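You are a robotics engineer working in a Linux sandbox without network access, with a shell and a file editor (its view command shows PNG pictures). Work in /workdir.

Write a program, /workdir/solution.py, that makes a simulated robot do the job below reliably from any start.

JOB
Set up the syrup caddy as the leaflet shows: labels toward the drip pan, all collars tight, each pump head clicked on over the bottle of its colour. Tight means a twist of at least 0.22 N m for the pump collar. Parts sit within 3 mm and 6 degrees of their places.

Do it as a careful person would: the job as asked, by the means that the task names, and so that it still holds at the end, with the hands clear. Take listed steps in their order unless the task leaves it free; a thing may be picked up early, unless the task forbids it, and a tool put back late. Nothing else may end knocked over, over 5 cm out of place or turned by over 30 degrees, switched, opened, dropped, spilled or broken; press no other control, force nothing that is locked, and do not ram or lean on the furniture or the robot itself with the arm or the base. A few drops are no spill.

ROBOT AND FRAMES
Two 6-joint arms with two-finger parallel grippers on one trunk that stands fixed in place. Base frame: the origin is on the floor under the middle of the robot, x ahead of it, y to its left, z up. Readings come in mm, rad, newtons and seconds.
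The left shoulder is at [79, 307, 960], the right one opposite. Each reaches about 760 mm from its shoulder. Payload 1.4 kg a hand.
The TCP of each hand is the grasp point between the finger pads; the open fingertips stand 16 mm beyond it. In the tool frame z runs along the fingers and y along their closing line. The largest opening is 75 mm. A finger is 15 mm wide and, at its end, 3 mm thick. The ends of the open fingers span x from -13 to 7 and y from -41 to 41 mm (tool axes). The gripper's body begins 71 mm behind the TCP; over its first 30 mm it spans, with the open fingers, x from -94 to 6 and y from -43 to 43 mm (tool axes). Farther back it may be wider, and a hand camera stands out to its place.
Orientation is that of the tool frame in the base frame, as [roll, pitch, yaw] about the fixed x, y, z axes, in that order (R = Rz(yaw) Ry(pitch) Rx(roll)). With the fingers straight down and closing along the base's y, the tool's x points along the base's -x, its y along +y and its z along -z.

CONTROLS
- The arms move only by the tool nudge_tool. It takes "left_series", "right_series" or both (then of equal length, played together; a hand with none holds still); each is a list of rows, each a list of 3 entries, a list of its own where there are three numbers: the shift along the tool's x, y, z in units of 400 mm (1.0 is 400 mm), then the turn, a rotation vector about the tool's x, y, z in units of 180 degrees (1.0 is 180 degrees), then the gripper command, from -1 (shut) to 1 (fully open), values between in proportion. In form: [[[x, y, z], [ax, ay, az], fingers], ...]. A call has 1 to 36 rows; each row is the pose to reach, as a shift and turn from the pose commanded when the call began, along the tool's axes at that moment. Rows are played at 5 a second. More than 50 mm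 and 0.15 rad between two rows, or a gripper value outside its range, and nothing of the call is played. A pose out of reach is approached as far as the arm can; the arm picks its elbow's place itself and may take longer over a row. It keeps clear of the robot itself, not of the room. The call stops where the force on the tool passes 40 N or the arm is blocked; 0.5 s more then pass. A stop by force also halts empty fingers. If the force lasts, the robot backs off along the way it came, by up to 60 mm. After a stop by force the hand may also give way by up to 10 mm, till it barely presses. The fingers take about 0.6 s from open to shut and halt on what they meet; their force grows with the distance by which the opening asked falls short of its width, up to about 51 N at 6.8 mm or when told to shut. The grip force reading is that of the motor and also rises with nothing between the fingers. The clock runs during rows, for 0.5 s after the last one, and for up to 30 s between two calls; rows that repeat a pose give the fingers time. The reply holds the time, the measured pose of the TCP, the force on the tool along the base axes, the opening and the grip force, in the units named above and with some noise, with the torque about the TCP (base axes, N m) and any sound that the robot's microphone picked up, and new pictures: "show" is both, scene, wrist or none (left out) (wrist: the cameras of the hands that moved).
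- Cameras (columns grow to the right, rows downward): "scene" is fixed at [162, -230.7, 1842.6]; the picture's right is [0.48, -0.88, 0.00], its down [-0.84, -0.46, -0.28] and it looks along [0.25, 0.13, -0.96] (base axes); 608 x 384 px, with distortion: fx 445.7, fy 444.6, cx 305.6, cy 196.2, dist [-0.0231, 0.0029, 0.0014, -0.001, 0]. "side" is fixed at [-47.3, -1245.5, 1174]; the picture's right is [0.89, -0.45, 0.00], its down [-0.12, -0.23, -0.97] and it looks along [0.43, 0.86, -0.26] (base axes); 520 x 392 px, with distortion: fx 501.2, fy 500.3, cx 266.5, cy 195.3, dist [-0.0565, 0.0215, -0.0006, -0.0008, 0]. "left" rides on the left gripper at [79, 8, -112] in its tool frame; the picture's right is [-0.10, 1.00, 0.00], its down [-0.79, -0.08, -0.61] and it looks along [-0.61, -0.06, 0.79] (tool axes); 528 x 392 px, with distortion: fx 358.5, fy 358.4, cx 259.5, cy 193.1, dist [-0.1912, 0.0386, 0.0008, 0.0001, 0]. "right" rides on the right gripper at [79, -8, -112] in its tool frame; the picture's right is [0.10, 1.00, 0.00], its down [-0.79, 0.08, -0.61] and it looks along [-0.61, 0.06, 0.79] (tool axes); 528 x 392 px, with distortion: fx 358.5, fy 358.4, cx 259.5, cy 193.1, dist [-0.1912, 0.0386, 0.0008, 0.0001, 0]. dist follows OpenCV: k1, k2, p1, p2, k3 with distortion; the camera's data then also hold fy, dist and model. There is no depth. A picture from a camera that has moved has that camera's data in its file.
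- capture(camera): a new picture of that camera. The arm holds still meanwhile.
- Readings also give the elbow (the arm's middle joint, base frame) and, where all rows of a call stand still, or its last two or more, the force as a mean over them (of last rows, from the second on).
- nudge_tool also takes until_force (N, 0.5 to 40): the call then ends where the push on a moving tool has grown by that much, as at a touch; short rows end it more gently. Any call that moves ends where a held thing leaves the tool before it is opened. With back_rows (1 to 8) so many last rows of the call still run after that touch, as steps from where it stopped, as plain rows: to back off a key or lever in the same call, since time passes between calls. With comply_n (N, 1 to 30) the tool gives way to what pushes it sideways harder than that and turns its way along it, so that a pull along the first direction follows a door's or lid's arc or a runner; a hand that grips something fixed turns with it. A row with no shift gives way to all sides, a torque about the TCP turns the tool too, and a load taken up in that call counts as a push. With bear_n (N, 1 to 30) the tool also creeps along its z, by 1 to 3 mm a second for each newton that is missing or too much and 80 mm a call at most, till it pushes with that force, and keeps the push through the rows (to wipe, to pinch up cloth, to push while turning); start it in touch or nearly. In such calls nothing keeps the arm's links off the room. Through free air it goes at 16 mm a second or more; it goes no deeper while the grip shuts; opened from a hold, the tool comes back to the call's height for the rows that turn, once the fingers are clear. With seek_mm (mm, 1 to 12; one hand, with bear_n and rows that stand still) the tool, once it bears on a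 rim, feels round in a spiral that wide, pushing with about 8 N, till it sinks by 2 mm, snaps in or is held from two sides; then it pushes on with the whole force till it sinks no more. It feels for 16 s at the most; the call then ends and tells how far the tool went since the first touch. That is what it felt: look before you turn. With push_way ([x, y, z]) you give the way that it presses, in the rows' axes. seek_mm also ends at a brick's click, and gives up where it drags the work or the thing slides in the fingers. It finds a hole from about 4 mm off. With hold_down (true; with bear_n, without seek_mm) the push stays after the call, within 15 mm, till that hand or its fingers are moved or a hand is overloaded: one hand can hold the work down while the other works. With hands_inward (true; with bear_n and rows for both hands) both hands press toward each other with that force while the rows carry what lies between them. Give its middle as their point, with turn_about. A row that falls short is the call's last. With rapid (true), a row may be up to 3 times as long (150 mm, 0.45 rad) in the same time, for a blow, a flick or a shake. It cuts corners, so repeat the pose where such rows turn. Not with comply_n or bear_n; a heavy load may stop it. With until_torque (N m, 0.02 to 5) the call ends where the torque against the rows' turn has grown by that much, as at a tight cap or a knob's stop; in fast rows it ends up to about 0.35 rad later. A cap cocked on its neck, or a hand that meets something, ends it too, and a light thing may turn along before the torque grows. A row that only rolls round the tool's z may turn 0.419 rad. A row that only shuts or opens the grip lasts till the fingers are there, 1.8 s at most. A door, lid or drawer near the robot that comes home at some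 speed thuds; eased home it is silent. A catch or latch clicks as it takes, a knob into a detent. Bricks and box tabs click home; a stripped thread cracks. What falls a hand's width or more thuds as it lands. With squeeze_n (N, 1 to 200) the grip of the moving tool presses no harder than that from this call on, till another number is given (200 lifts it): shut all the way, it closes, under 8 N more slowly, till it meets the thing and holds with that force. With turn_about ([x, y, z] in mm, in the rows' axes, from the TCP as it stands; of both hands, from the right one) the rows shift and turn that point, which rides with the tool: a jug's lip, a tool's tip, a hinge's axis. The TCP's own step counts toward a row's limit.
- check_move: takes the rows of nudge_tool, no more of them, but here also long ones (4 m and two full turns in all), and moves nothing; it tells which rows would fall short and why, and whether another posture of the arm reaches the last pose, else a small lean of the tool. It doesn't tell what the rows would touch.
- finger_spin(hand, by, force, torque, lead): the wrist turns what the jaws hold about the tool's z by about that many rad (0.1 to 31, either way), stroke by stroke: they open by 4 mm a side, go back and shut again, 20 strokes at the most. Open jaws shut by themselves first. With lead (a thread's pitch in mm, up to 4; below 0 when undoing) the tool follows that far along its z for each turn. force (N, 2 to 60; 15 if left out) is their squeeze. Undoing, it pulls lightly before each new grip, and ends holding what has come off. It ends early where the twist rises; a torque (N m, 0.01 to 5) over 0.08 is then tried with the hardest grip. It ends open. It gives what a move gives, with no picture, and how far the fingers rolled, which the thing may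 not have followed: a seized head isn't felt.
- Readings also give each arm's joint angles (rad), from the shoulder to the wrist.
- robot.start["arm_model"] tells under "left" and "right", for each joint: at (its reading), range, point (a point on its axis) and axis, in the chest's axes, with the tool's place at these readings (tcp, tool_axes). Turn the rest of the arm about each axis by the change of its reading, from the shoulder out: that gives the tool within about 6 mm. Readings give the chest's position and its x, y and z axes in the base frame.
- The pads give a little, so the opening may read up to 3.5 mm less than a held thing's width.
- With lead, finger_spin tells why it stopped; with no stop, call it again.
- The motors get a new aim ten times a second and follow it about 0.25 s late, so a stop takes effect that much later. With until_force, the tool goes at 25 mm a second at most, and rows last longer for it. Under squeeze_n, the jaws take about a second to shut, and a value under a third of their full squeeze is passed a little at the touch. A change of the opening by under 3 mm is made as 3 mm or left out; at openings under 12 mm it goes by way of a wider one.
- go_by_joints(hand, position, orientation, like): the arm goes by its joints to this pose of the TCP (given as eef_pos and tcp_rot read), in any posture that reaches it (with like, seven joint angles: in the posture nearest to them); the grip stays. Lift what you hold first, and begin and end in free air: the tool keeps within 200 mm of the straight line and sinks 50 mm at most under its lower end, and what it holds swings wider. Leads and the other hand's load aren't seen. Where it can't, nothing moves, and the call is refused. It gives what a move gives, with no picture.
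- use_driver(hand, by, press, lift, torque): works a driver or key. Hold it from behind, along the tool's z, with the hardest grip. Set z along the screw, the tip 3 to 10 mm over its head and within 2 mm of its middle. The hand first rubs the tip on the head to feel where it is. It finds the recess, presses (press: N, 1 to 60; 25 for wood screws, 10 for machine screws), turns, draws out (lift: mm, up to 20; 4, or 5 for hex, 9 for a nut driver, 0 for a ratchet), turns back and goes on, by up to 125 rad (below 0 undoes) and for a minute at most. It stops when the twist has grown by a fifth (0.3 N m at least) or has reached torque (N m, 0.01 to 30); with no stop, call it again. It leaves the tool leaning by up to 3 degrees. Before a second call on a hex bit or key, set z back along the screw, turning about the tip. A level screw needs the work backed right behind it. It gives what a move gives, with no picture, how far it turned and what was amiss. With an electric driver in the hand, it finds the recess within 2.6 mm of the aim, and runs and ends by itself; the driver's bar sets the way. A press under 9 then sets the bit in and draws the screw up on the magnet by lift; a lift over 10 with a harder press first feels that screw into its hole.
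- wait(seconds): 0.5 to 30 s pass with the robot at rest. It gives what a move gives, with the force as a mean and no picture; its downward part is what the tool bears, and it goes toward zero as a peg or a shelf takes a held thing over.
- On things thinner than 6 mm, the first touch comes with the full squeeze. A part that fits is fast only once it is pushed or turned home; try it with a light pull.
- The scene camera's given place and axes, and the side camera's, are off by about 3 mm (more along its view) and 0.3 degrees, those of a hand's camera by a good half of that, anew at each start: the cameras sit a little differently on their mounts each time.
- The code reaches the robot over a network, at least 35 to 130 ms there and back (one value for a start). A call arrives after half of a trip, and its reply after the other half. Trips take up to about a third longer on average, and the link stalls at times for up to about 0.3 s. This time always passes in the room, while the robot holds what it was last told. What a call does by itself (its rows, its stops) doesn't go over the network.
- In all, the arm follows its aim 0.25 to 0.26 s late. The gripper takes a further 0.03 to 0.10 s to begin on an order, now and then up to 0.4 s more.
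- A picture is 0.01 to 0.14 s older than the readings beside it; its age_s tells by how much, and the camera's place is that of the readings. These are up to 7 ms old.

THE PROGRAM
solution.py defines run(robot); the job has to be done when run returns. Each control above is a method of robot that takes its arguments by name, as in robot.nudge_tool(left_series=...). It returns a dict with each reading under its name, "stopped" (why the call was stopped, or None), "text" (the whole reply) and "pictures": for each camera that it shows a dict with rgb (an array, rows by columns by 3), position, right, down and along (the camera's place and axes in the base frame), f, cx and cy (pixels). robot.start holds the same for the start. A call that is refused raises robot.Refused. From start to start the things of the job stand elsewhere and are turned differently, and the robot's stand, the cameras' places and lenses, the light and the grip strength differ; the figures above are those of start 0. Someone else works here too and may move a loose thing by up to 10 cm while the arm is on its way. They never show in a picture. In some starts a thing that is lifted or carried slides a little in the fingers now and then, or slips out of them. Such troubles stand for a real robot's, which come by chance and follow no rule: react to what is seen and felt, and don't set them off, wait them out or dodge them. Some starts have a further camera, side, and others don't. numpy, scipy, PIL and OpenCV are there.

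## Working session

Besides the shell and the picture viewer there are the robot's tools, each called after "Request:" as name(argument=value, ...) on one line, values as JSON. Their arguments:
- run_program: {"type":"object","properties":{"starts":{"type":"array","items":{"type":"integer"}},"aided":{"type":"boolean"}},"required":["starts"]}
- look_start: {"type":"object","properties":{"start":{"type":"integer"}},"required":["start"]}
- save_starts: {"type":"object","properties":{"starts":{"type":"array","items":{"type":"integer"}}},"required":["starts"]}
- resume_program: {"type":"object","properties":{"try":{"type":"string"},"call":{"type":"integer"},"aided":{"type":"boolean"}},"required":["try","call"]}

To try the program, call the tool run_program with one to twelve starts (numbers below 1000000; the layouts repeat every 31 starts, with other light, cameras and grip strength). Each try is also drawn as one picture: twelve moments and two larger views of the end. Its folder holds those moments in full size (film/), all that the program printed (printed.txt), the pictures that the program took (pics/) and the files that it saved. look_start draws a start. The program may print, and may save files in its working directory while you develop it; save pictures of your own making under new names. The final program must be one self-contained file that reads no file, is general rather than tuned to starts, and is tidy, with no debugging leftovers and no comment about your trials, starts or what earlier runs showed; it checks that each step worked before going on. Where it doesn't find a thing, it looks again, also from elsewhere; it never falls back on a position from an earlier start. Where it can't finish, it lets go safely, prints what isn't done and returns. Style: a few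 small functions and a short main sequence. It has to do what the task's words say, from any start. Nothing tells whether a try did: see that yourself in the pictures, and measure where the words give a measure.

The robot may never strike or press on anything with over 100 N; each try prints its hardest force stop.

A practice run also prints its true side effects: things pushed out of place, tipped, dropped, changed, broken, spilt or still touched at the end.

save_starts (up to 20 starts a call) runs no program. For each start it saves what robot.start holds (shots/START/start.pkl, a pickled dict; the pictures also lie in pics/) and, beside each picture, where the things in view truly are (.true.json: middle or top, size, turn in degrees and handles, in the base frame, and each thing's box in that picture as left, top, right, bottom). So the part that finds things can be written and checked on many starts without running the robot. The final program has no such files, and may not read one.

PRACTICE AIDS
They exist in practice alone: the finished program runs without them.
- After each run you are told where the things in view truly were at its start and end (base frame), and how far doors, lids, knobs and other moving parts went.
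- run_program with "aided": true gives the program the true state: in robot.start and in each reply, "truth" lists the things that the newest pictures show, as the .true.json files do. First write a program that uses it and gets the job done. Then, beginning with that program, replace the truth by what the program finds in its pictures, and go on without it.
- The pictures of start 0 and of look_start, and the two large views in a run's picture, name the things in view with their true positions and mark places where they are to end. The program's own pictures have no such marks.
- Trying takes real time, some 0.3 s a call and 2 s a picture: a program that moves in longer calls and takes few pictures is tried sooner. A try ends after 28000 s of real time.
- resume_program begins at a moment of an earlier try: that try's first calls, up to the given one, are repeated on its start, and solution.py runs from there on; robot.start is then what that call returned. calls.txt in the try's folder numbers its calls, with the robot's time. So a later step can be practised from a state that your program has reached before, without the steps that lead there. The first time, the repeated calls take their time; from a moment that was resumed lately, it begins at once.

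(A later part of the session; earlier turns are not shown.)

```bash
cd /workdir && ls && wc -l src/*.py && cat mk.sh
```

```text
__pycache__
both.sh
cal009.pkl
common.py
dbg.py
dbg_run.py
e1.py
e10.py
e11.py
e12.py
e2.py
e3.py
e4.py
e5.py
e6.py
e7.py
e8.py
e9.py
ed.py
fake.py
k0.py
kin.py
lib0.py
load.py
mk.sh
mont.py
old
pics
refit.py
runs
shots
solution.py
src
start0
t1.py
t10.py
t11.py
t12.py
t13.py
t14.py
t15.py
t16.py
t17.py
t18.py
t19.py
t2.py
t20.py
t21.py
t22.py
t23.py
t24.py
t25.py
t26.py
t27.py
t28.py
t29.py
t3.py
t30.py
t31.py
t32.py
t33.py
t4.py
t5.py
t6.py
t7.py
t8.py
t9.py
t9lib.py
view
vis.py
zoom.py
  132 src/10_geometry.py
  111 src/20_shapes.py
  251 src/30_belief.py
  147 src/40_find.py
  162 src/50_arm.py
  103 src/60_plan.py
  199 src/70_cell.py
   87 src/75_moves.py
  417 src/80_steps.py
   92 src/90_main.py
 1701 total
#!/bin/bash
# ./mk.sh eN.py : experiment build (no main);  ./mk.sh dbg : main + logging;  ./mk.sh : final build
if [ "$1" = dbg ]; then cat src/*.py dbg.py dbg_run.py > solution.py
elif [ -n "$1" ]; then cat src/[1-8]*.py dbg.py $1 > solution.py; else cat src/*.py > solution.py; fi
python3 -m py_compile solution.py && wc -l solution.py
```

```bash
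cd /workdir && cat src/00* src/10_geometry.py src/20_shapes.py src/30_belief.py 2>/dev/null
```

```text
"""Sets up the syrup caddy: drip pan, bottles, pumps, collars and heads, in the leaflet's order.

Shape models of the parts are fitted to the pictures. One Kalman filter holds the poses of the parts
together with the errors of the arms and cameras. Lengths are in mm, angles in rad.
"""
from collections import namedtuple
from functools import cached_property

import cv2
import numpy as np
from numpy.linalg import inv, norm
from scipy.spatial.transform import Rotation

TABLE = 740.0
UP = np.array([0.0, 0.0, 1.0])
DEG = np.pi / 180


# ---------------------------------------------------------------- poses

def pose(turn=None, place=(0, 0, 0)):
    T = np.eye(4)
    T[:3, 3] = place
    if turn is not None:
        T[:3, :3] = turn
    return T


def rot(vector):
    return cv2.Rodrigues(np.asarray(vector, float))[0]


def twist(x):
    return pose(rot(x[3:]), x[:3])


def untwist(T):
    return np.r_[T[:3, 3], Rotation.from_matrix(T[:3, :3]).as_rotvec()]


def flat(x=0.0, y=0.0, z=0.0, yaw=0.0):
    return pose(rot(UP * yaw), (x, y, z))


def quarter(turns):
    return flat(yaw=turns * np.pi / 2)


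def shifted(T, by):
    return pose(None, by) @ T


def yaw_of(T):
    return np.arctan2(-T[0, 1], T[1, 1])


def wrap(angle):
    return (angle + np.pi) % (2 * np.pi) - np.pi


def carry(T, points):
    return points @ T[:3, :3].T + T[:3, 3]


def unit(v):
    return v / np.maximum(norm(v, axis=-1, keepdims=True), 1e-9)


def adjoint(T):
    """Takes a small twist in the frame T to the parent frame."""
    R = T[:3, :3]
    return np.block([[R, np.cross(T[:3, 3], R.T).T], [np.zeros((3, 3)), R]])


def between(A, B, step, turn):
    """Evenly spaced poses after A up to B, no farther apart than step and turn."""
    d = untwist(inv(A) @ B)
    n = int(np.ceil(max(norm(d[:3]) / step, norm(d[3:]) / turn, 1e-6)))
    return [A @ twist(d * k / n) for k in range(1, n + 1)]


def pointing(place, yaw, tilt):
    """A tool pose whose fingers lean from straight down toward the heading yaw."""
    return pose(rot(UP * yaw) @ rot([0, -tilt, 0]) @ np.diag([-1.0, 1.0, -1.0]), place)


# ---------------------------------------------------------------- the arms' kinematics

SIDES = {"left": 1, "right": -1}
LOW = np.array([-2.583, -1.536, 0.45, -1.536, 0.035, -2.059])
HIGH = np.array([3.019, 2.059, 3.054, 1.536, 3.107, 2.059])
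REST = np.array([0, 0, 1, 1, 1, 0]) * np.pi / 2
JOINT_PLACES = np.array([[60, 300, 920], [80, 300, 960], [80, 300, 1224],
                         [325, 300, 1284], [325, 300, 1210], [325, 300, 1175]], float)


def forward(s, q):
    """The tool's pose and the joints' screws (6 x 6, base frame) for the arm on side s."""
    axes = np.array([[0, 0, -s], [0, 1, 0], [0, 1, 0], [0, 1, 0], [s, 0, 0], [0, 0, s]], float)
    T, places, ways = np.eye(4), [], []
    for place, axis, angle in zip(JOINT_PLACES * [1, s, 1], axes, q - REST):
        places.append(carry(T, place))
        ways.append(T[:3, :3] @ axis)
        R = rot(axis * angle)
        T = T @ pose(R, place - R @ place)
    return T @ pointing((281, 300 * s, 1043.7), 0, 0), np.c_[np.cross(places, ways), ways].T


def inverse(s, T):
    """The joint angles for a tool pose; out of reach, the elbow's angle falls below its range."""
    x, z = T[:3, 0], T[:3, 2]
    wrist = T[:3, 3] - 44 * x - 166.3 * z - [60, 300 * s, 960]
    heading = np.arctan2(wrist[1], wrist[0])
    out = np.array([np.cos(heading), np.sin(heading), 0])
    pitch = np.arctan2(-z @ out, -z[2])
    lean = np.arcsin(np.clip(z[1] * out[0] - z[0] * out[1], -1, 1))
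    far, high = np.hypot(*wrist[:2]) - 20 + 74 * np.sin(pitch), wrist[2] + 74 * np.cos(pitch)
    upper, lower = 264, np.hypot(245, 60)
    bend = np.arccos(np.clip((far ** 2 + high ** 2 - upper ** 2 - lower ** 2) / (2 * upper * lower), -1, 1))
    q2 = np.arctan2(far, high) - np.arctan2(lower * np.sin(bend), upper + lower * np.cos(bend))
    q3 = bend + np.arctan2(60, 245)
    ahead = out * np.cos(pitch) - UP * np.sin(pitch)
    roll = np.arctan2(np.linalg.det([ahead, x, z]), -ahead @ x)
    return np.array([-s * heading, q2, q3, pitch + np.pi - q2 - q3, s * lean + np.pi / 2, s * roll])


def slack(s, T):
    """How far the joints stay from their limits at a tool pose."""
    q = inverse(s, T)
    return min((q - LOW).min(), (HIGH - q).min())


# ---------------------------------------------------------------- shapes of the parts

def box(x, y, z0, z1, a, b, corner=0.0, fillet=0.0):
    """An upright prism about (x, y) with half widths a and b."""
    return x, y, z0, z1, a, b, corner, fillet


def rod(z0, z1, radius, fillet=0.0):
    return box(0, 0, z0, z1, radius, radius, radius, fillet)


def line(a, b, radius=0.0):
    """Edge samples: place, direction and the radius by which the edge is rounded."""
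    a, b = np.array(a, float), np.array(b, float)
    n = max(2, int(norm(b - a)))
    return np.c_[a + np.outer((np.arange(n) + 0.5) / n, b - a), np.tile(unit(b - a), (n, 1)), np.full(n, radius)]


def ring(x, y, z, a, b, corner=0.0, radius=0.0):
    parts = []
    for k in range(4):
        p, q = (a - corner, b - corner) if k % 2 == 0 else (b - corner, a - corner)
        n = int(corner * np.pi / 2)
        t = (np.arange(n) + 0.5) / max(n, 1) * np.pi / 2
        c, s = np.cos(t), np.sin(t)
        E = np.c_[p + corner * c, q + corner * s, 0 * t, -s, c, 0 * t, np.full(n, radius)]
        if q > 0.5:
            E = np.vstack([line((p + corner, -q, 0), (p + corner, q, 0), radius), E])
        T = flat(x, y, z, k * np.pi / 2)
        parts.append(np.c_[carry(T, E[:, :3]), E[:, 3:6] @ T[:3, :3].T, E[:, 6]])
    return np.vstack(parts)


def edges_of(x, y, z0, z1, a, b, corner, fillet):
    corners = sorted({(x + i * (a - corner), y + j * (b - corner)) for i in (-1, 1) for j in (-1, 1)})
    rings = [ring(x, y, z, a - fillet, b - fillet, corner - fillet, fillet) for z in (z0 + fillet, z1 - fillet)]
    return np.vstack(rings + [line((*c, z0 + fillet), (*c, z1 - fillet), corner) for c in corners])


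def panel(y, x, z0, z1):
    corners = [(x, y, z0), (-x, y, z0), (-x, y, z1), (x, y, z1)]
    return np.vstack([line(corners[i - 1], corners[i]) for i in range(4)])


class Shape:
    def __init__(self, solids, marks=(), plain=(), keep=None):
        """The edges of the solids and the marks show in pictures; plain solids only take up room."""
        self.solids = np.array([*solids, *plain], float)
        self.edges = np.vstack([edges_of(*s) for s in solids] + list(marks))
        if keep:
            self.edges = self.edges[keep(*self.edges[:, :3].T)]
        self.hulls = [np.vstack([ring(x, y, z, a, b, corner)[::3, :3] for z in (z0, z1)])
                      for x, y, z0, z1, a, b, corner, _ in self.solids]
        x, y, z0, z1, a, b = self.solids.T[:6]
        low, high = np.c_[x - a, y - b, z0].min(0), np.c_[x + a, y + b, z1].max(0)
        self.middle, self.radius = (low + high) / 2, norm(high - low) / 2

    def distance(self, points):
        """Signed distance of points from the surface."""
        nearest = np.inf
        for x, y, z0, z1, a, b, corner, fillet in self.solids:
            u, v = np.abs(points[..., 0] - x) - a + corner, np.abs(points[..., 1] - y) - b + corner
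            u = np.hypot(np.maximum(u, 0), np.maximum(v, 0)) + np.minimum(np.maximum(u, v), 0) - corner + fillet
            v = np.abs(points[..., 2] - (z0 + z1) / 2) - (z1 - z0) / 2 + fillet
            d = np.hypot(np.maximum(u, 0), np.maximum(v, 0)) + np.minimum(np.maximum(u, v), 0) - fillet
            nearest = np.minimum(nearest, d)
        return nearest

    def hides(self, points, eye):
        ways = unit(eye - points)
        along = ((self.middle - points) * ways).sum(1)
        near = norm(points + ways * np.maximum(along, 0)[:, None] - self.middle, axis=1) < self.radius
        first = np.maximum(along - self.radius, 0)[near, None]
        steps = first + np.linspace(0, 1, 40) ** 1.6 * (along[near, None] + self.radius - first)
        near[near] = self.distance(points[near, None] + ways[near, None] * steps[..., None]).min(1) < -0.4
        return near

    def outline(self, eye, every):
        """Places and directions of the edges and silhouettes that the eye sees."""
        E = self.edges[::every]
        across = unit(np.cross(E[:, 3:6], E[:, :3] - eye))
        round_ = E[:, 6] > 0
        E, across = np.vstack([E, E[round_]]), np.vstack([across, -across[round_]])
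        points = E[:, :3] + across * E[:, 6:]
        real = (E[:, 6] == 0) | (self.distance(points + 0.5 * across) > 0.48)
        real[real] = ~self.hides(points[real], eye)
        return points[real], E[real, 3:6]


POCKETS = {"yellow": (-78, 28, 12), "red": (0, 28, 12), "blue": (78, 28, 12)}
RECESS = (0, -38, 12)
SHAPES = {
    "caddy": Shape([box(0, 28, 19, 42, 120, 37), box(0, 0, 0, 19, 120, 65)],
                   [ring(x, y, 42, 24, 24) for x, y, _ in POCKETS.values()]
                   + [ring(0, -38, 19, 101.5, 20.6), panel(-9.2, 55, 26.9, 40.2)],
                   [box(0, 28, 0, 42, 120, 37)], lambda x, y, z: (z > 4) & ((y < -8.9) | (abs(z - 19) > 0.1))),
    "pan": Shape([box(0, 0, 0, 18, 100, 20, 4)], keep=lambda x, y, z: z > 1),
    "bottle": Shape([box(0, 0, 0, 106.3, 22.8, 22.8, 3.6, 3.6), rod(106.3, 109.8, 15), rod(118, 126, 13)],
                    [ring(0, 0, 126, 8.5, 8.5, 8.5), line((0, 0, 110), (0, 0, 118), 12)], [rod(109, 119, 12)]),
    "rack": Shape([box(0, 0, 92, 112, 95, 20), box(0, 0, 0, 8, 95, 35)] + [box(x, 0, 8, 92, 5, 20) for x in (-90, 90)],
                  keep=lambda x, y, z: (z > 2) & ((abs(x) < 94.9) | (abs(z - 92) > 0.1))),
    "pump": Shape([rod(0, 70, 2.6), rod(72, 100, 7.5), rod(100, 102.5, 12.1), rod(102.5, 122.3, 7), rod(122.3, 134, 4)],
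                  keep=lambda x, y, z: (z < 67) | (z > 71)),
    "collar": Shape([rod(0, 15.5, 17.75)], [ring(0, 0, 15.5, 7.2, 7.2, 7.2)]),
    "head": Shape([rod(0, 15, 11.4), rod(17, 25, 13.4, 1.7)],
                  [line((0, -15, 20), (0, -35, 19.5), 3.5), line((0, -37.3, 18), (0, -40.3, 12.5), 3.5)],
                  [rod(14, 18, 11.4), box(0, -25, 16.7, 22.9, 3.1, 14, 3.1, 3.1), box(0, -39, 12, 20, 2, 2, 2)],
                  lambda x, y, z: (y < -14) | (z < 14) | (z > 18.8)),
}


# ---------------------------------------------------------------- what is known, and how well

class Belief:
    """A Kalman filter over slots of six numbers each."""

    def __init__(self, slots=30):
        self.x, self.P = np.zeros(6 * slots), np.zeros((6 * slots, 6 * slots))
        self.free = [slice(6 * k, 6 * k + 6) for k in range(slots)]

    def slot(self, spread):
        slot = self.free.pop()
        self.fade(slot, spread, 0)
        return slot

    def fade(self, slot, spread, keep):
        """Keeps that share of what is known of a slot; the rest falls back to zero with that spread."""
        self.x[slot] *= keep
        self.P[slot] *= keep
        self.P[:, slot] *= keep
        self.loosen(slot, np.multiply(spread, np.sqrt(1 - keep ** 2)))

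    def loosen(self, slot, spread):
        self.P[slot, slot] += np.diag(np.square(spread))

    def update(self, G, info, pull):
        """Takes in a measurement of G x, given by its information matrix and vector."""
        PG = self.P @ G.T
        gain = PG @ inv(np.eye(6) + info @ G @ PG)
        self.x += gain @ pull
        self.P -= gain @ info @ PG.T
        self.P = (self.P + self.P.T) / 2


def spread(place, height, lean, yaw):
    return np.array([place, place, height, lean, lean, yaw])


class Frame:
    """A frame whose pose on its parent (or in the base frame) is estimated."""

    def __init__(self, belief, T, doubt, parent=None):
        self.belief, self.slot, self.guess, self.parent = belief, belief.slot(doubt), T, parent
        self.table = np.array([0.07, -0.17, 5.05])

    @property
    def lost(self):
        return self.guess is None or bool(self.parent and self.parent.lost)

    def put(self, T, doubt, parent=None):
        self.guess, self.parent = T, parent
        self.belief.fade(self.slot, doubt, 0)

    def local(self):
        return self.guess @ twist(self.belief.x[self.slot])

    def pose(self):
        return self.parent.pose() @ self.local() if self.parent else self.local()

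    def jacobian(self):
        J = self.parent.jacobian() if self.parent else np.zeros((6, len(self.belief.x)))
        J[:, self.slot] += adjoint(self.pose())
        return J

    def relative(self, other):
        """The pose in another frame, and how a small twist of it depends on the belief."""
        T = self.pose()
        return inv(other.pose()) @ T, adjoint(inv(T)) @ (self.jacobian() - other.jacobian())


class Thing(Frame):
    def __init__(self, belief, kind, colour=None):
        super().__init__(belief, None, np.zeros(6))
        self.kind, self.colour, self.shape = kind, colour, SHAPES[kind]
        self.name = f"{colour} {kind}" if colour else kind
        self.last_place, self.agreement, self.faces = None, None, np.zeros(4)

    def lose(self):
        self.last_place = self.pose()[:2, 3]
        self.guess = self.parent = None

    def rests_on(self, other):
        return self is other or isinstance(self.parent, Thing) and self.parent.rests_on(other)


# ---------------------------------------------------------------- measuring in pictures

FINGER = np.array([[6.5, 0, 15], [6.5, 3, 15], [-4, 0, 15], [-4, 3, 15], [7, 0, -62], [7, 26, -50], [7, 25, -70],
                   [-52, 0, -34], [-52, 14, -34], [-62, 0, -62]], float)
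Fit = namedtuple("Fit", "twist info pull agreement share")


def sample(image, uv):
    uv = uv.astype(np.float32)
    return cv2.remap(image, uv[..., 0], uv[..., 1], cv2.INTER_LINEAR, borderMode=cv2.BORDER_REPLICATE)


def blur(image, sigma):
    return cv2.GaussianBlur(image, (0, 0), sigma)


def camera_pose(data):
    return pose(Rotation.from_matrix(np.c_[data["right"], data["down"], data["along"]]).as_matrix(), data["position"])


class Picture:
    def __init__(self, data, camera, opening=None):
        """A picture from the camera's frame; a hand's picture has the fingers in it at that opening."""
        self.data, self.camera = data, camera
        self.light = blur((data["rgb"].astype(np.float32) / 255 + 0.01) ** 2.2, 0.7)
        self.gain = 26 / (blur(self.light.mean(2), 4) + 0.006) ** 0.7
        self.clear = np.zeros(self.gain.shape, np.uint8)
        self.clear[3:-3, 3:-3] = 1
        if opening is not None:
            self.mask_fingers(opening)
        gx, gy = (cv2.Sobel(self.light, -1, k, 1 - k) * self.gain[..., None] / 8 for k in (1, 0))
        xx, xy, yy = (blur((a * b).sum(2), 0.6) for a, b in ((gx, gx), (gx, gy), (gy, gy)))
        self.grain = np.dstack([xx - yy, 2 * xy]) * (self.clear / (xx + yy + 2.5))[..., None]

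    @cached_property
    def paints(self):
        return paints(self)

    def mask_fingers(self, opening):
        hand = np.zeros_like(self.clear)
        hand[int(self.data["cy"] + 105):] = 1
        for s in (-1, 1):
            uv = self.pixels(carry(inv(self.camera.local()), (FINGER + [0, opening / 2, 0]) * [1, s, 1]))
            cv2.fillConvexPoly(hand, cv2.convexHull(uv.astype(np.int32)), 1)
        self.clear[cv2.dilate(hand, np.ones((9, 9))) > 0] = 0

    def pixels(self, points):
        """Where points, given in the camera's frame, show."""
        d = self.data
        k1, k2, p1, p2, k3 = d["dist"]
        depth = np.maximum(points[..., 2], 1.0)
        x, y = points[..., 0] / depth, points[..., 1] / depth
        r = np.minimum(x * x + y * y, 1.6)
        g = 1 + r * (k1 + r * (k2 + r * k3))
        return np.stack([d["f"] * (x * g + 2 * p1 * x * y + p2 * (r + 2 * x * x)) + d["cx"],
                         d["fy"] * (y * g + p1 * (r + 2 * y * y) + 2 * p2 * x * y) + d["cy"]], -1)

    def read(self, image, uv):
        """The nearest pixels' values; outside the picture, those of its border."""
        h, w = self.clear.shape
        return image[np.clip(uv[..., 1] + 0.5, 0, h - 1).astype(int), np.clip(uv[..., 0] + 0.5, 0, w - 1).astype(int)]

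    def shows(self, T, points, others):
        """Which points of the frame T lie in the picture with nothing else before them."""
        seen = self.read(self.clear, self.pixels(carry(T, points))) > 0
        for shape, place in others:
            back = inv(place)
            seen[seen] = ~shape.hides(carry(back @ T, points[seen]), back[:3, 3])
        return seen

    def trace(self, shape, T, others, gap=2.0):
        """The shape's visible outline at the pose T in the camera's frame, about every gap pixels."""
        every = max(1, int(gap * norm(carry(T, shape.middle)) / self.data["f"] + 0.5))
        points, ways = shape.outline(inv(T)[:3, 3], every)
        seen = self.shows(T, points, others)
        points, ways = points[seen], ways[seen]
        uv = self.pixels(carry(T, points))
        along = unit(self.pixels(carry(T, points + 0.2 * ways)) - uv)
        flow = np.stack([(self.pixels(carry(T @ twist(d), points)) - uv) / d.sum()
                         for d in np.diag(spread(0.1, 0.1, 1e-3, 1e-3))], -1)
        return uv, along[:, ::-1] * [-1, 1], flow, seen.mean() if len(seen) else 0

    def agreement(self, grain, uv, across):
        """From 0 for clutter toward 1 where the picture's edges run as the outline does."""
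        g = self.read(grain, uv)
        return (g[..., 0] @ (across[:, 0] ** 2 - across[:, 1] ** 2) + g[..., 1] @ (2 * across.prod(1))) / len(across)

    def nearest_edges(self, uv, across, reach):
        """For each outline point, the offset of the likeliest edge across it and a weight."""
        s = np.arange(-reach - 1, reach + 1.01, 0.5)
        path = uv[:, None] + across[:, None] * s[:, None]
        along = across[:, None, ::-1] * [-1, 1]
        v = sum(sample(self.light, path + k * along) for k in (-1, 0, 1)) / 3
        g = norm(v[:, 2:] - v[:, :-2], axis=2) * self.read(self.gain, uv)[:, None]
        a, b, c = g[:, :-2], g[:, 1:-1], g[:, 2:]
        score = ((b >= a) & (b > c) & (b > 1.2)) * np.sqrt(b) * np.exp(-(s[2:-2] / reach) ** 2)
        best = np.arange(len(uv)), score.argmax(1)
        a, b, c = a[best], b[best], c[best]
        return s[2:-2][best[1]] + 0.25 * (a - c) / np.minimum(a - 2 * b + c, -1e-6), (score[best] > 0) * b / (b + 4)


def search(picture, uv, across, flow, prior):
    """The twist, within the prior's doubt, that lays the outline best on the picture's edges."""
    every = 1 + len(uv) // 130
    uv, across, flow = uv[::every], across[::every], flow[::every]
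    motion = np.einsum("nai,naj->ij", flow, flow) / len(uv)
    doubt = np.sqrt(np.trace(motion @ prior))
    rng, stiff, best = np.random.default_rng(0), inv(prior), np.zeros((1, 6))
    for size, count, sigma, keep in ((1e3, int(min(300 + 30 * doubt ** 2, 12000)), min(doubt / 2, 2.5), 30),
                                     (2.0, 1500, 1.2, 8), (0.8, 400, 0.5, 1)):
        root = np.linalg.cholesky(inv(stiff / 1.7 + motion / size ** 2))
        tries = np.vstack([best, best[rng.integers(len(best), size=count)] + rng.normal(size=(count, 6)) @ root.T])
        moved = uv + (tries @ flow.reshape(-1, 6).T).reshape(len(tries), -1, 2)
        score = picture.agreement(blur(picture.grain, max(sigma, 0.5)), moved, across)
        best = tries[np.argsort(0.004 * ((tries @ stiff) * tries).sum(1) - score)[:keep]]
    return best[0]


def fit(picture, shape, T, prior, others=()):
    """Fits a shape to the picture's edges near the pose T (camera's frame)."""
    uv, across, flow, _ = picture.trace(shape, T, others)
    if len(uv) < 14:
        return None
    x, stiff = search(picture, uv, across, flow, prior), inv(prior)
    for reach in (3, 2, 1.5):
        uv, across, flow, share = picture.trace(shape, T @ twist(x), others)
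        if len(uv) < 14:
            return None
        offset, weight = picture.nearest_edges(uv, across, reach)
        H = np.einsum("na,nai->ni", across, flow)
        offset = offset + H @ x
        for _ in range(5):
            w = weight / (1 + ((offset - H @ x) * 3 / reach) ** 2) ** 2 / (0.5 + len(uv) / 300)
            info, pull = H.T @ (H * w[:, None]), H.T @ (w * offset)
            x = np.linalg.solve(info + stiff, pull)
    return Fit(x, info, pull, picture.agreement(picture.grain, uv, across), share)


def around(picture, thing, things):
    """The shapes of the other things, with their poses in the camera's frame."""
    back = inv(picture.camera.pose())
    return [(t.shape, back @ t.pose()) for t in things if t is not thing]


def measure(picture, thing, things, slide=None):
    """Corrects the belief by what the picture shows of a thing. Gives the agreement, None if out of view.

    slide is a further doubt about the thing; it is taken on only if it gives a clearly better fit.
    """
    belief, others = thing.belief, around(picture, thing, things)
    T, G = thing.relative(picture.camera)
    floor = np.diag(spread(0.15, 0.15, 0.002, 0.002) ** 2)
    prior = G @ belief.P @ G.T + floor
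    found = fit(picture, thing.shape, T, prior, others)
    if found is None or found.share < (0.1 if thing.kind == "caddy" else 0.3):
        return None
    if slide is not None:
        wide = fit(picture, thing.shape, T, prior + slide, others)
        if wide and wide.agreement > max(found.agreement + 0.1, 0.35):
            belief.P[thing.slot, thing.slot] += slide
            found = wide
    if found.agreement > 0.3:
        soften = inv(np.eye(6) + found.info @ floor)
        belief.update(G, soften @ found.info, soften @ found.pull)
    return found.agreement
```

```bash
cd /workdir && cat src/40_find.py src/50_arm.py src/60_plan.py
```

```text
# ---------------------------------------------------------------- finding parts by colour and silhouette

def band(v, low, high, soft):
    return np.clip(np.minimum(v - low, high - v) / soft + 0.5, 0, 1)


def ratios(picture):
    """For each pixel the logarithms of red over green, of blue over green, and of green."""
    r, g, b = np.log(blur(picture.data["rgb"].astype(np.float32), 0.6) + 8).transpose(2, 0, 1)
    return np.dstack([r - g, b - g, g])


def balance(picture, things):
    """Takes the bare table, where enough of it shows, as the camera's white card."""
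    grid = np.array([[x, y, TABLE] for x in range(345, 590, 8) for y in range(-320, 130, 8)], float)
    back = inv(picture.camera.pose())
    grid = grid[picture.shows(back, grid, around(picture, None, things))]
    if len(grid) > 120:
        v = picture.read(ratios(picture), picture.pixels(carry(back, grid)))
        picture.camera.table = np.median(v[v[:, 2] >= np.median(v[:, 2])], 0)


def paints(picture):
    """For each colour or material, how much each pixel looks like it."""
    red, blue, light = (ratios(picture) - picture.camera.table).astype(np.float32).transpose(2, 0, 1)
    hue, deep = np.arctan2(blue, red) / DEG, np.hypot(red, blue)
    grey = band(deep, -1, 0.26, 0.1) * np.maximum(band(blue - red, 0.075, 9, 0.06), band(light, -9, -0.75, 0.3))
    return {"red": band(hue, -12, 38, 10) * band(deep, 0.17, 9, 0.15),
            "blue": band(hue, 108, 160, 10) * band(deep, 0.25, 9, 0.12),
            "yellow": band(hue, -88, -46, 10) * band(deep, 0.27, 9, 0.25),
            "caddy": band(hue, -45, 20, 10) * band(deep, 0.1, 0.6, 0.08) * band(light, -9, -0.2, 0.2),
            "rack": band(hue, -72, -38, 10) * band(deep, 0.16, 0.55, 0.1),
            "collar": grey * band(light, -9, -0.1, 0.3),
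            "pan": grey * band(blur(light, 2), -9, 0.1, 0.2),
            "pump": grey * band(light, -0.6, 9, 0.3),
            "table": band(deep, -1, 0.1, 0.08) * band(light, -0.85, 9, 0.3)}


YAWS = {"caddy": range(0, 180, 6), "rack": range(0, 180, 6), "pan": range(0, 180, 6), "bottle": range(0, 90, 15),
        "head": range(0, 360, 15), "collar": (0,), "pump": (0,)}


def disc(radius):
    return cv2.getStructuringElement(cv2.MORPH_ELLIPSE, (int(radius) * 2 + 1,) * 2)


def silhouette(size, polygons):
    mask = np.zeros(size, np.uint8)
    for points in polygons:
        cv2.fillConvexPoly(mask, cv2.convexHull(np.clip(points * 16, -1e5, 1e5).astype(np.int32)), 1, shift=4)
    return mask


def evidence(picture, thing, others):
    """How much each pixel looks like the thing and like its surroundings, where nothing else shows."""
    hulls = [carry(T, hull) for shape, T in others for hull in shape.hulls]
    polygons = [picture.pixels(hull) for hull in hulls if hull[:, 2].min() > 10]
    free = picture.clear > cv2.dilate(silhouette(picture.clear.shape, polygons), np.ones((3, 3)))
    paint, table = picture.paints[thing.colour or thing.kind], picture.paints["table"]
    return np.where(free[..., None], np.dstack([paint, (1 - paint + table) / 2]), [0.3, 0.7]).astype(np.float32)


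def match(picture, shown, shape, poses, half, cell):
    """Slides the shape's silhouettes at some poses over the table, by up to half (x, y); gives the best match."""
    eye, middle = picture.camera.pose()[:3, 3], carry(poses[0], shape.middle)
    pad = int((shape.radius + 1.5 * shape.middle[2] + 15) / cell)
    nx, ny = (int(h / cell) + pad for h in half)
    shifts = np.stack(np.meshgrid(np.arange(-nx, nx + 1), np.arange(-ny, ny + 1), [0]), -1)[:, :, 0] * cell
    plan = sample(shown, picture.pixels(carry(inv(picture.camera.pose()), middle + shifts)))
    plan[..., 0] = cv2.morphologyEx(plan[..., 0], cv2.MORPH_CLOSE, disc(8 / cell))
    scores = []
    for T in poses:
        rays = [carry(T, hull) - eye for hull in shape.hulls]
        shadows = [eye + ray * (middle[2] - eye[2]) / np.minimum(ray[:, 2:], -1) - middle for ray in rays]
        polygons = [shadow[:, :2] / cell + pad for shadow in shadows]
        body = silhouette((2 * pad + 1,) * 2, polygons)
        halo = cv2.dilate(body, disc(9 / cell)) - body
        if shape is SHAPES["bottle"]:
            body &= 1 - silhouette(body.shape, polygons[1:])
        scores.append(sum(cv2.matchTemplate(plan[..., k].copy(), (m / max(m.sum(), 1)).astype(np.float32), cv2.TM_CCORR)
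                          for k, m in enumerate((body, halo))) - 1)
    k, i, j = np.unravel_index(np.argmax(scores), np.shape(scores))
    return scores[k][i, j], shifted(poses[k], shifts[pad + i, pad + j])


def find(picture, thing, others, low, high):
    """The likeliest pose of a thing that stands on the table between two corners, and a score up to 2 for it."""
    shown, shape, back = evidence(picture, thing, others), thing.shape, inv(picture.camera.pose())

    def turned(place):
        return [flat(*place, TABLE, yaw * DEG) for yaw in YAWS[thing.kind]]

    tile = min(20 * (picture.camera.pose()[2, 3] - TABLE) / shape.middle[2], 200)
    xs, ys = (np.linspace(a, b, int((b - a) / tile) * 2 + 3) for a, b in zip(low, high))
    half, rough, found = (xs[1] - xs[0], ys[1] - ys[0]), [], [(0, None)]
    for x in xs[1::2]:
        for y in ys[1::2]:
            corners = np.array([[x + i * half[0], y + j * half[1], TABLE] for i in (-1, 0, 1) for j in (-1, 0, 1)])
            if picture.shows(back, corners + UP * shape.middle[2], ()).any():
                rough.append(match(picture, shown, shape, turned((x, y)), half, 4))
    for score, T in sorted(rough, key=lambda v: -v[0])[:3]:
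        score, T = match(picture, shown, shape, turned(T[:2, 3]), (15, 15), 3 if shape.radius > 100 else 1.5)
        for T in (T, T @ quarter(2))[:1 + (thing.kind == "caddy")]:
            fitted = fit(picture, shape, back @ T, np.diag(spread(2.5, 0.2, 0.002, 0.07) ** 2), others)
            if fitted and score > 0.2:
                T = T @ twist(fitted.twist)
                found.append((score + fitted.agreement, flat(*T[:2, 3], TABLE, yaw_of(T))))
    return max(found, key=lambda v: v[0])


def front_edge(picture):
    """Where the table begins."""
    grid = np.array([[[x, y, TABLE] for y in range(-250, 251, 10)] for x in range(130, 420, 4)], float)
    bare = picture.read(picture.paints["table"], picture.pixels(carry(inv(picture.camera.pose()), grid)))
    return grid[np.argmax(bare.mean(1) > 0.45), 0, 0]


# ---------------------------------------------------------------- the bottles' labels

LABEL = np.array([[x, -22.8, z] for x in (-13, 13) for z in range(48, 75, 3)]
                 + [[x, -22.8, 50] for x in (-10, -7, 7, 10)], float)
BESIDE_LABEL = np.array([[x, -22.8, z] for x in (-12, -6, 0, 6, 12) for z in (36, 94)], float)


def facing(T):
    """How squarely a camera sees the front of a bottle that has the pose T in its frame."""
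    return unit(carry(T, LABEL.mean(0))) @ T[:3, 1]


def read_faces(picture, bottle, things):
    """Adds up, for each face of a bottle, the evidence that it bears the label."""
    others = around(picture, bottle, things)
    for k in range(4):
        T = inv(picture.camera.pose()) @ bottle.pose() @ quarter(k)
        if facing(T) > 0.25:
            on, beside = (picture.read(picture.paints[bottle.colour], picture.pixels(carry(T, points)))
                          [picture.shows(T, points, others)] for points in (LABEL, BESIDE_LABEL))
            if len(on) > 8 and len(beside) > 3:
                bottle.faces[k] += facing(T) * (beside.mean() - 2 * on.mean())


def label_candidates(bottle):
    """The faces that may bear the label."""
    best = bottle.faces.max()
    return [k for k in range(4) if bottle.faces[k] > max(best - 0.4, -0.2) or bottle.faces[k] == best]


# ---------------------------------------------------------------- an arm

TIP = np.array([1.0, 0.0, 16.0])
STIFFNESS = np.array([80, 80, 80, 10, 10, 10]) * 1000.0
FRICTION = np.array([4.5, 13, 9.5, 7, 7.5, 6]) / 1000
BACKLASH = np.array([3.6, 0.8, 0.3, 0.2, 1.3, 1.2]) / 1000
WOBBLE = np.array([1.5, 1.2, 1.2, 2, 2, 2]) / 1000
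WEIGHT = {"bottle": 2.2, "pan": 0.8}


class Failed(Exception):
    """A step did not work."""


class Stopped(Failed):
    """The robot stopped a move before its end."""


class Arm:
    """Moves one arm by true poses: the readings are corrected by the estimated errors of its joints."""

    lost = False

    def __init__(self, robot, side, belief):
        self.robot, self.side, self.s, self.belief = robot, side, SIDES[side], belief
        self.foot = Frame(belief, flat(60, 300 * self.s, 920), spread(3, 3, 0.007, 0.004))
        self.zero = belief.slot([0.012, 0.012, 0.012, 0.05, 0.04, 0.05])
        self.wobble = belief.slot(WOBBLE)
        self.q, self.play, self.bias, self.friction = None, np.zeros(6), np.zeros(6), FRICTION
        self.grip, self.held, self.heard = 1.0, None, ""
        self.note(robot.start)
        self.command = self.reading
        mount = inv(self.reading) @ camera_pose(robot.start["pictures"][side])
        self.camera = Frame(belief, mount, spread(1.5, 3, 0.0025, 0.0025), self)

    def note(self, reply):
        self.opening, self.moment = reply[f"{self.side}_width"], reply[f"{self.side}_moment"]
        self.heard += "".join(line for line in reply.get("text", "").splitlines() if line.startswith("heard"))
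        turn = Rotation.from_euler("xyz", reply[f"{self.side}_tcp_rot"]).as_matrix()
        self.reading, self.joints = pose(turn, reply[f"{self.side}_eef_pos"]), reply[f"{self.side}_joint angles"]
        q = inverse(self.s, self.reading)
        if self.q is not None:
            self.play = np.clip(self.play - (q - self.q), -BACKLASH, BACKLASH)
            moved = np.abs(q - self.q).max()
            self.belief.fade(self.wobble, WOBBLE, np.exp(-moved / 0.3 - 0.15 * min(moved / 0.005, 1)))
        self.q = q

    def error(self, q):
        """What the joints' true angles have over their readings."""
        sag = [0, 0.003 * (0.6 + np.sin(q[1])), 0.005, 0, 0, 0]
        return self.belief.x[self.zero] + self.belief.x[self.wobble] + sag

    def mounting(self):
        return self.foot.pose() @ inv(self.foot.guess)

    def pose(self):
        return self.mounting() @ forward(self.s, self.q + self.play + self.error(self.q))[0]

    def jacobian(self):
        J, screws = self.foot.jacobian(), forward(self.s, self.q + self.error(self.q))[1]
        J[:, self.zero] = J[:, self.wobble] = screws
        return J

    def angles(self, T):
        """The readings that the joints have at a true pose."""
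        q = inverse(self.s, inv(self.mounting()) @ T)
        return q - self.error(q)

    def picture(self):
        data = self.robot.capture(camera=self.side)["pictures"][self.side]
        return Picture(data, self.camera, self.opening)

    def send(self, poses, **options):
        """Plays commanded poses, as the robot reckons them."""
        path = [self.command]
        for T in poses:
            path += between(path[-1], T, 48, 0.145)
        for k in range(1, len(path), 36):
            steps = [untwist(inv(self.command) @ T) for T in path[k:k + 36]]
            rows = [[list(d[:3] / 400), list(d[3:] / np.pi), float(self.grip)] for d in steps]
            reply = self.robot.nudge_tool(**{f"{self.side}_series": rows}, **options)
            self.note(reply)
            self.command = path[k:k + 36][-1]
            if reply["stopped"]:
                self.resume()
                raise Stopped(reply["stopped"])

    def resume(self):
        """Commands the pose that the arm has reached."""
        self.command = forward(self.s, self.q + self.bias)[0]
        angles = Rotation.from_matrix(self.command[:3, :3]).as_euler("xyz")
        try:
            self.note(self.robot.go_by_joints(hand=self.side, position=list(self.command[:3, 3]),
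                                              orientation=list(angles), like=list(self.joints)))
        except self.robot.Refused:
            self.command = self.reading

    def spring(self, q, force):
        """The joint offsets that make the finger tips bear their load and press with a force (N, base axes)."""
        T, screws = forward(self.s, q + self.error(q))
        force = force + UP * (WEIGHT.get(self.held.kind, 0) if self.held else 0)
        return screws.T @ np.r_[force, np.cross(carry(T, TIP), force)] / STIFFNESS

    def follow(self, path, forces=(0, 0, 0), **options):
        """Goes along true poses, each joint led by its friction; gives the joints' shortfall and last ways."""
        rows, way, last = [], np.zeros(6), self.q + self.play
        for T, force in zip(path, np.broadcast_to(forces, (len(path), 3))):
            q = self.angles(T)
            way, last = np.clip(way + (q - last) / 0.0008, -1, 1), q
            motor = q + BACKLASH * way - self.play * (1 - np.abs(way))
            rows.append(forward(self.s, motor + self.bias + self.friction * way + self.spring(q, force))[0])
        self.send(rows + rows[-1:], **options)
        return motor - self.q, way

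    def line(self, stops, step):
        """Poses from here through the stops, slowing down toward the end."""
        path = [self.pose()]
        for T in stops:
            path += between(path[-1], T, step, min(step / 200, 0.13))
        rest = untwist(inv(path[-1]) @ path[-2])
        if norm(rest[:3]) + 200 * norm(rest[3:]) > 6:
            path[-1:-1] = [path[-1] @ twist(rest * share) for share in (0.4, 0.1)]
        return path[1:]

    def glide(self, stops, step=30.0):
        """Goes through free air, and learns from it how the joints trail their commands."""
        start = self.q
        short, way = self.follow(self.line(stops, step))
        if np.abs(short).max() > 0.1:
            self.resume()
            raise Stopped("the arm fell short")
        gain = 0.4 + 0.5 * min(np.abs(self.q - start).max() / 0.3, 1)
        self.bias = np.clip(self.bias + gain * short * np.abs(way), -0.04, 0.04)
        self.friction = np.clip(self.friction + (0.9 - gain) / 4 * short * way, 0.5 * FRICTION, 1.8 * FRICTION)

    def miss(self, T, point=TIP):
        return carry(T, point) - carry(self.pose(), point)

    def settle(self, T, point=TIP, within=1.0, tries=3):
        """Brings a point of the tool's frame to where it is at the pose T."""
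        for _ in range(tries):
            if norm(self.miss(T, point) * [1, 1, 0.5]) < within:
                break
            self.glide([T], 8)

    def press(self, T, force, rows=4):
        """Builds up a force at the finger tips while they stay at a pose."""
        self.follow([T] * rows, np.outer(np.linspace(0.4, 1, rows), force))

    def bear(self, force):
        """Pushes straight down with a force for a few seconds, and keeps the push."""
        self.send([self.command] * 12, bear_n=force, push_way=list(-self.command[2, :3]))

    def relax(self):
        """Takes the push off what the hand touches."""
        self.follow([self.pose()])

    def fingers(self, opening, **options):
        self.grip = min(opening / 37.5 - 1, 1)
        self.send([self.command] * 2, **options)


# ---------------------------------------------------------------- planning

FINGER_BALLS = np.array([[4, 1.5, 14, 2], [-2, 1.5, 14, 2], [3, 3, 2, 3], [-13, 3, 2, 3], [2, 4, -10, 4],
                         [-23, 4, -10, 4], [-1, 7, -25, 7], [-33, 7, -25, 7], [-4, 10, -42, 10], [-24, 10, -42, 10],
                         [-46, 10, -42, 10], [-6, 12, -58, 12], [-30, 12, -58, 12], [-60, 12, -60, 12],
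                         [-84, 12, -66, 12]], float)
HAND_BALLS = np.array([[x, y, -84, 16] for x in (-10, -44, -78) for y in (-32, 0, 32)]
                      + [[-44, 0, z, 42] for z in (-120, -160, -200, -240)]
                      + [[79, 0, -112, 25], [45, 0, -112, 12], [15, 0, -112, 12]], float)
TIP_HEIGHT = {"pan": 11, "bottle": 68, "pump": 107, "collar": 4.5, "head": 11}
GRIP_WIDTH = {"pan": 40, "bottle": 46, "pump": 14, "collar": 35.5, "head": 27}
GRIP_ROOM = {"pan": 16, "bottle": 20, "pump": 18, "collar": 16, "head": 16}
TURNS = {"pan": 2, "bottle": 1, "pump": 24, "collar": 24, "head": 1}
MOST_TILT = {"pan": 36, "bottle": 36, "pump": 51, "collar": 31, "head": 16}
WAY_IN = {"pan": 20, "bottle": 38, "pump": 108, "collar": 48, "head": 22}
DIP = 8 * DEG


def hand_balls(opening):
    """Balls (x, y, z, radius) that fill the hand, in the tool's frame."""
    finger = FINGER_BALLS + [0, opening / 2, 0, 0]
    return np.vstack([finger, finger * [1, -1, 1, 1], HAND_BALLS])


def load_balls(thing, T):
    """Balls that fill a thing which has the pose T in the tool's frame."""
    balls = []
    for x, y, z0, z1, a, b, _, _ in thing.shape.solids:
        r = min(a, b, (z1 - z0) / 2, 8)
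        spans = [np.linspace(m - h + r, m + h - r, int((h - r) / 8 + 1.8)) for m, h in
                 ((x, a), (y, b), ((z0 + z1) / 2, (z1 - z0) / 2))]
        grid = np.stack(np.meshgrid(*spans), -1).reshape(-1, 3)
        balls.append(np.c_[carry(T, grid), np.full(len(grid), r)])
    return np.vstack(balls)


def clearance(obstacles, poses, balls, most=40.0):
    """For each tool pose, the least gap between the balls and the obstacles (shape, pose)."""
    points = np.stack([carry(T, balls[:, :3]) for T in poses])
    gaps = np.full(points.shape[:2], most)
    radii = np.broadcast_to(balls[:, 3], gaps.shape)
    for shape, T in obstacles:
        local = carry(inv(T), points)
        near = norm(local - shape.middle, axis=-1) < shape.radius + radii + most
        if near.any():
            gaps[near] = np.minimum(gaps[near], shape.distance(local[near]) - radii[near])
    return gaps.min(1)


def by_tip(place, yaw, tilt):
    """The tool pose that has the finger tips at a place."""
    return pointing(place, yaw, tilt) @ pose(None, -TIP)


def backed_off(T, by):
    """The tool pose drawn back and up."""
    return shifted(T, by * unit(0.4 * UP - T[:3, 2]))


def grasps(kind):
    """The tool poses, in a part's frame, in which it can be held."""
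    yaws = {"bottle": (0, 90, 180, 270), "head": (90, 270, 60, 120, 240, 300)}.get(kind, (0,))
    shifts = (0, -20, 20, -40, 40) if kind == "pan" else (0,)
    return [by_tip((x, 0, TIP_HEIGHT[kind]), yaw * DEG, tilt * DEG)
            for tilt in range(0, 55, 5) for yaw in yaws for x in shifts]


GRASPS = {kind: grasps(kind) for kind in TIP_HEIGHT}


def tilt_of(T):
    """How far a tool pose leans from straight down."""
    return np.arccos(min(-T[2, 2], 1))


def awkwardness(grasp):
    """A cost for steep leans and for grips off the middle."""
    return (tilt_of(grasp) - 0.2) ** 2 * 2 + norm(carry(grasp, TIP)[:2]) / 40


def strain(s, poses):
    """A cost that grows toward the ends of the arm's reach."""
    least = min(slack(s, T) for T in poses)
    return 0.25 / least if least > 0.1 else np.inf


def stance(s, thing, grasp, place, rise, obstacles, opening):
    """The cheapest way (cost, pose of the part) to hold a part at a place and draw it up by rise."""
    turns = TURNS[thing.kind]
    places = [place @ flat(yaw=2 * np.pi * k / turns) for k in range(turns)]
    costs = [strain(s, [P @ grasp, shifted(P @ grasp, UP * rise), backed_off(P @ grasp, 55)]) for P in places]
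    best = np.inf, None
    for k in np.argsort(costs):
        if costs[k] >= best[0]:
            break
        T = places[k] @ grasp
        path = [T, shifted(T, UP * rise / 2), backed_off(T, 25), backed_off(T, 55)]
        gap = clearance(obstacles, path, hand_balls(opening)).min()
        if gap > 0.5 and costs[k] + 4 / (gap + 1) < best[0]:
            best = costs[k] + 4 / (gap + 1), places[k]
    return best
```

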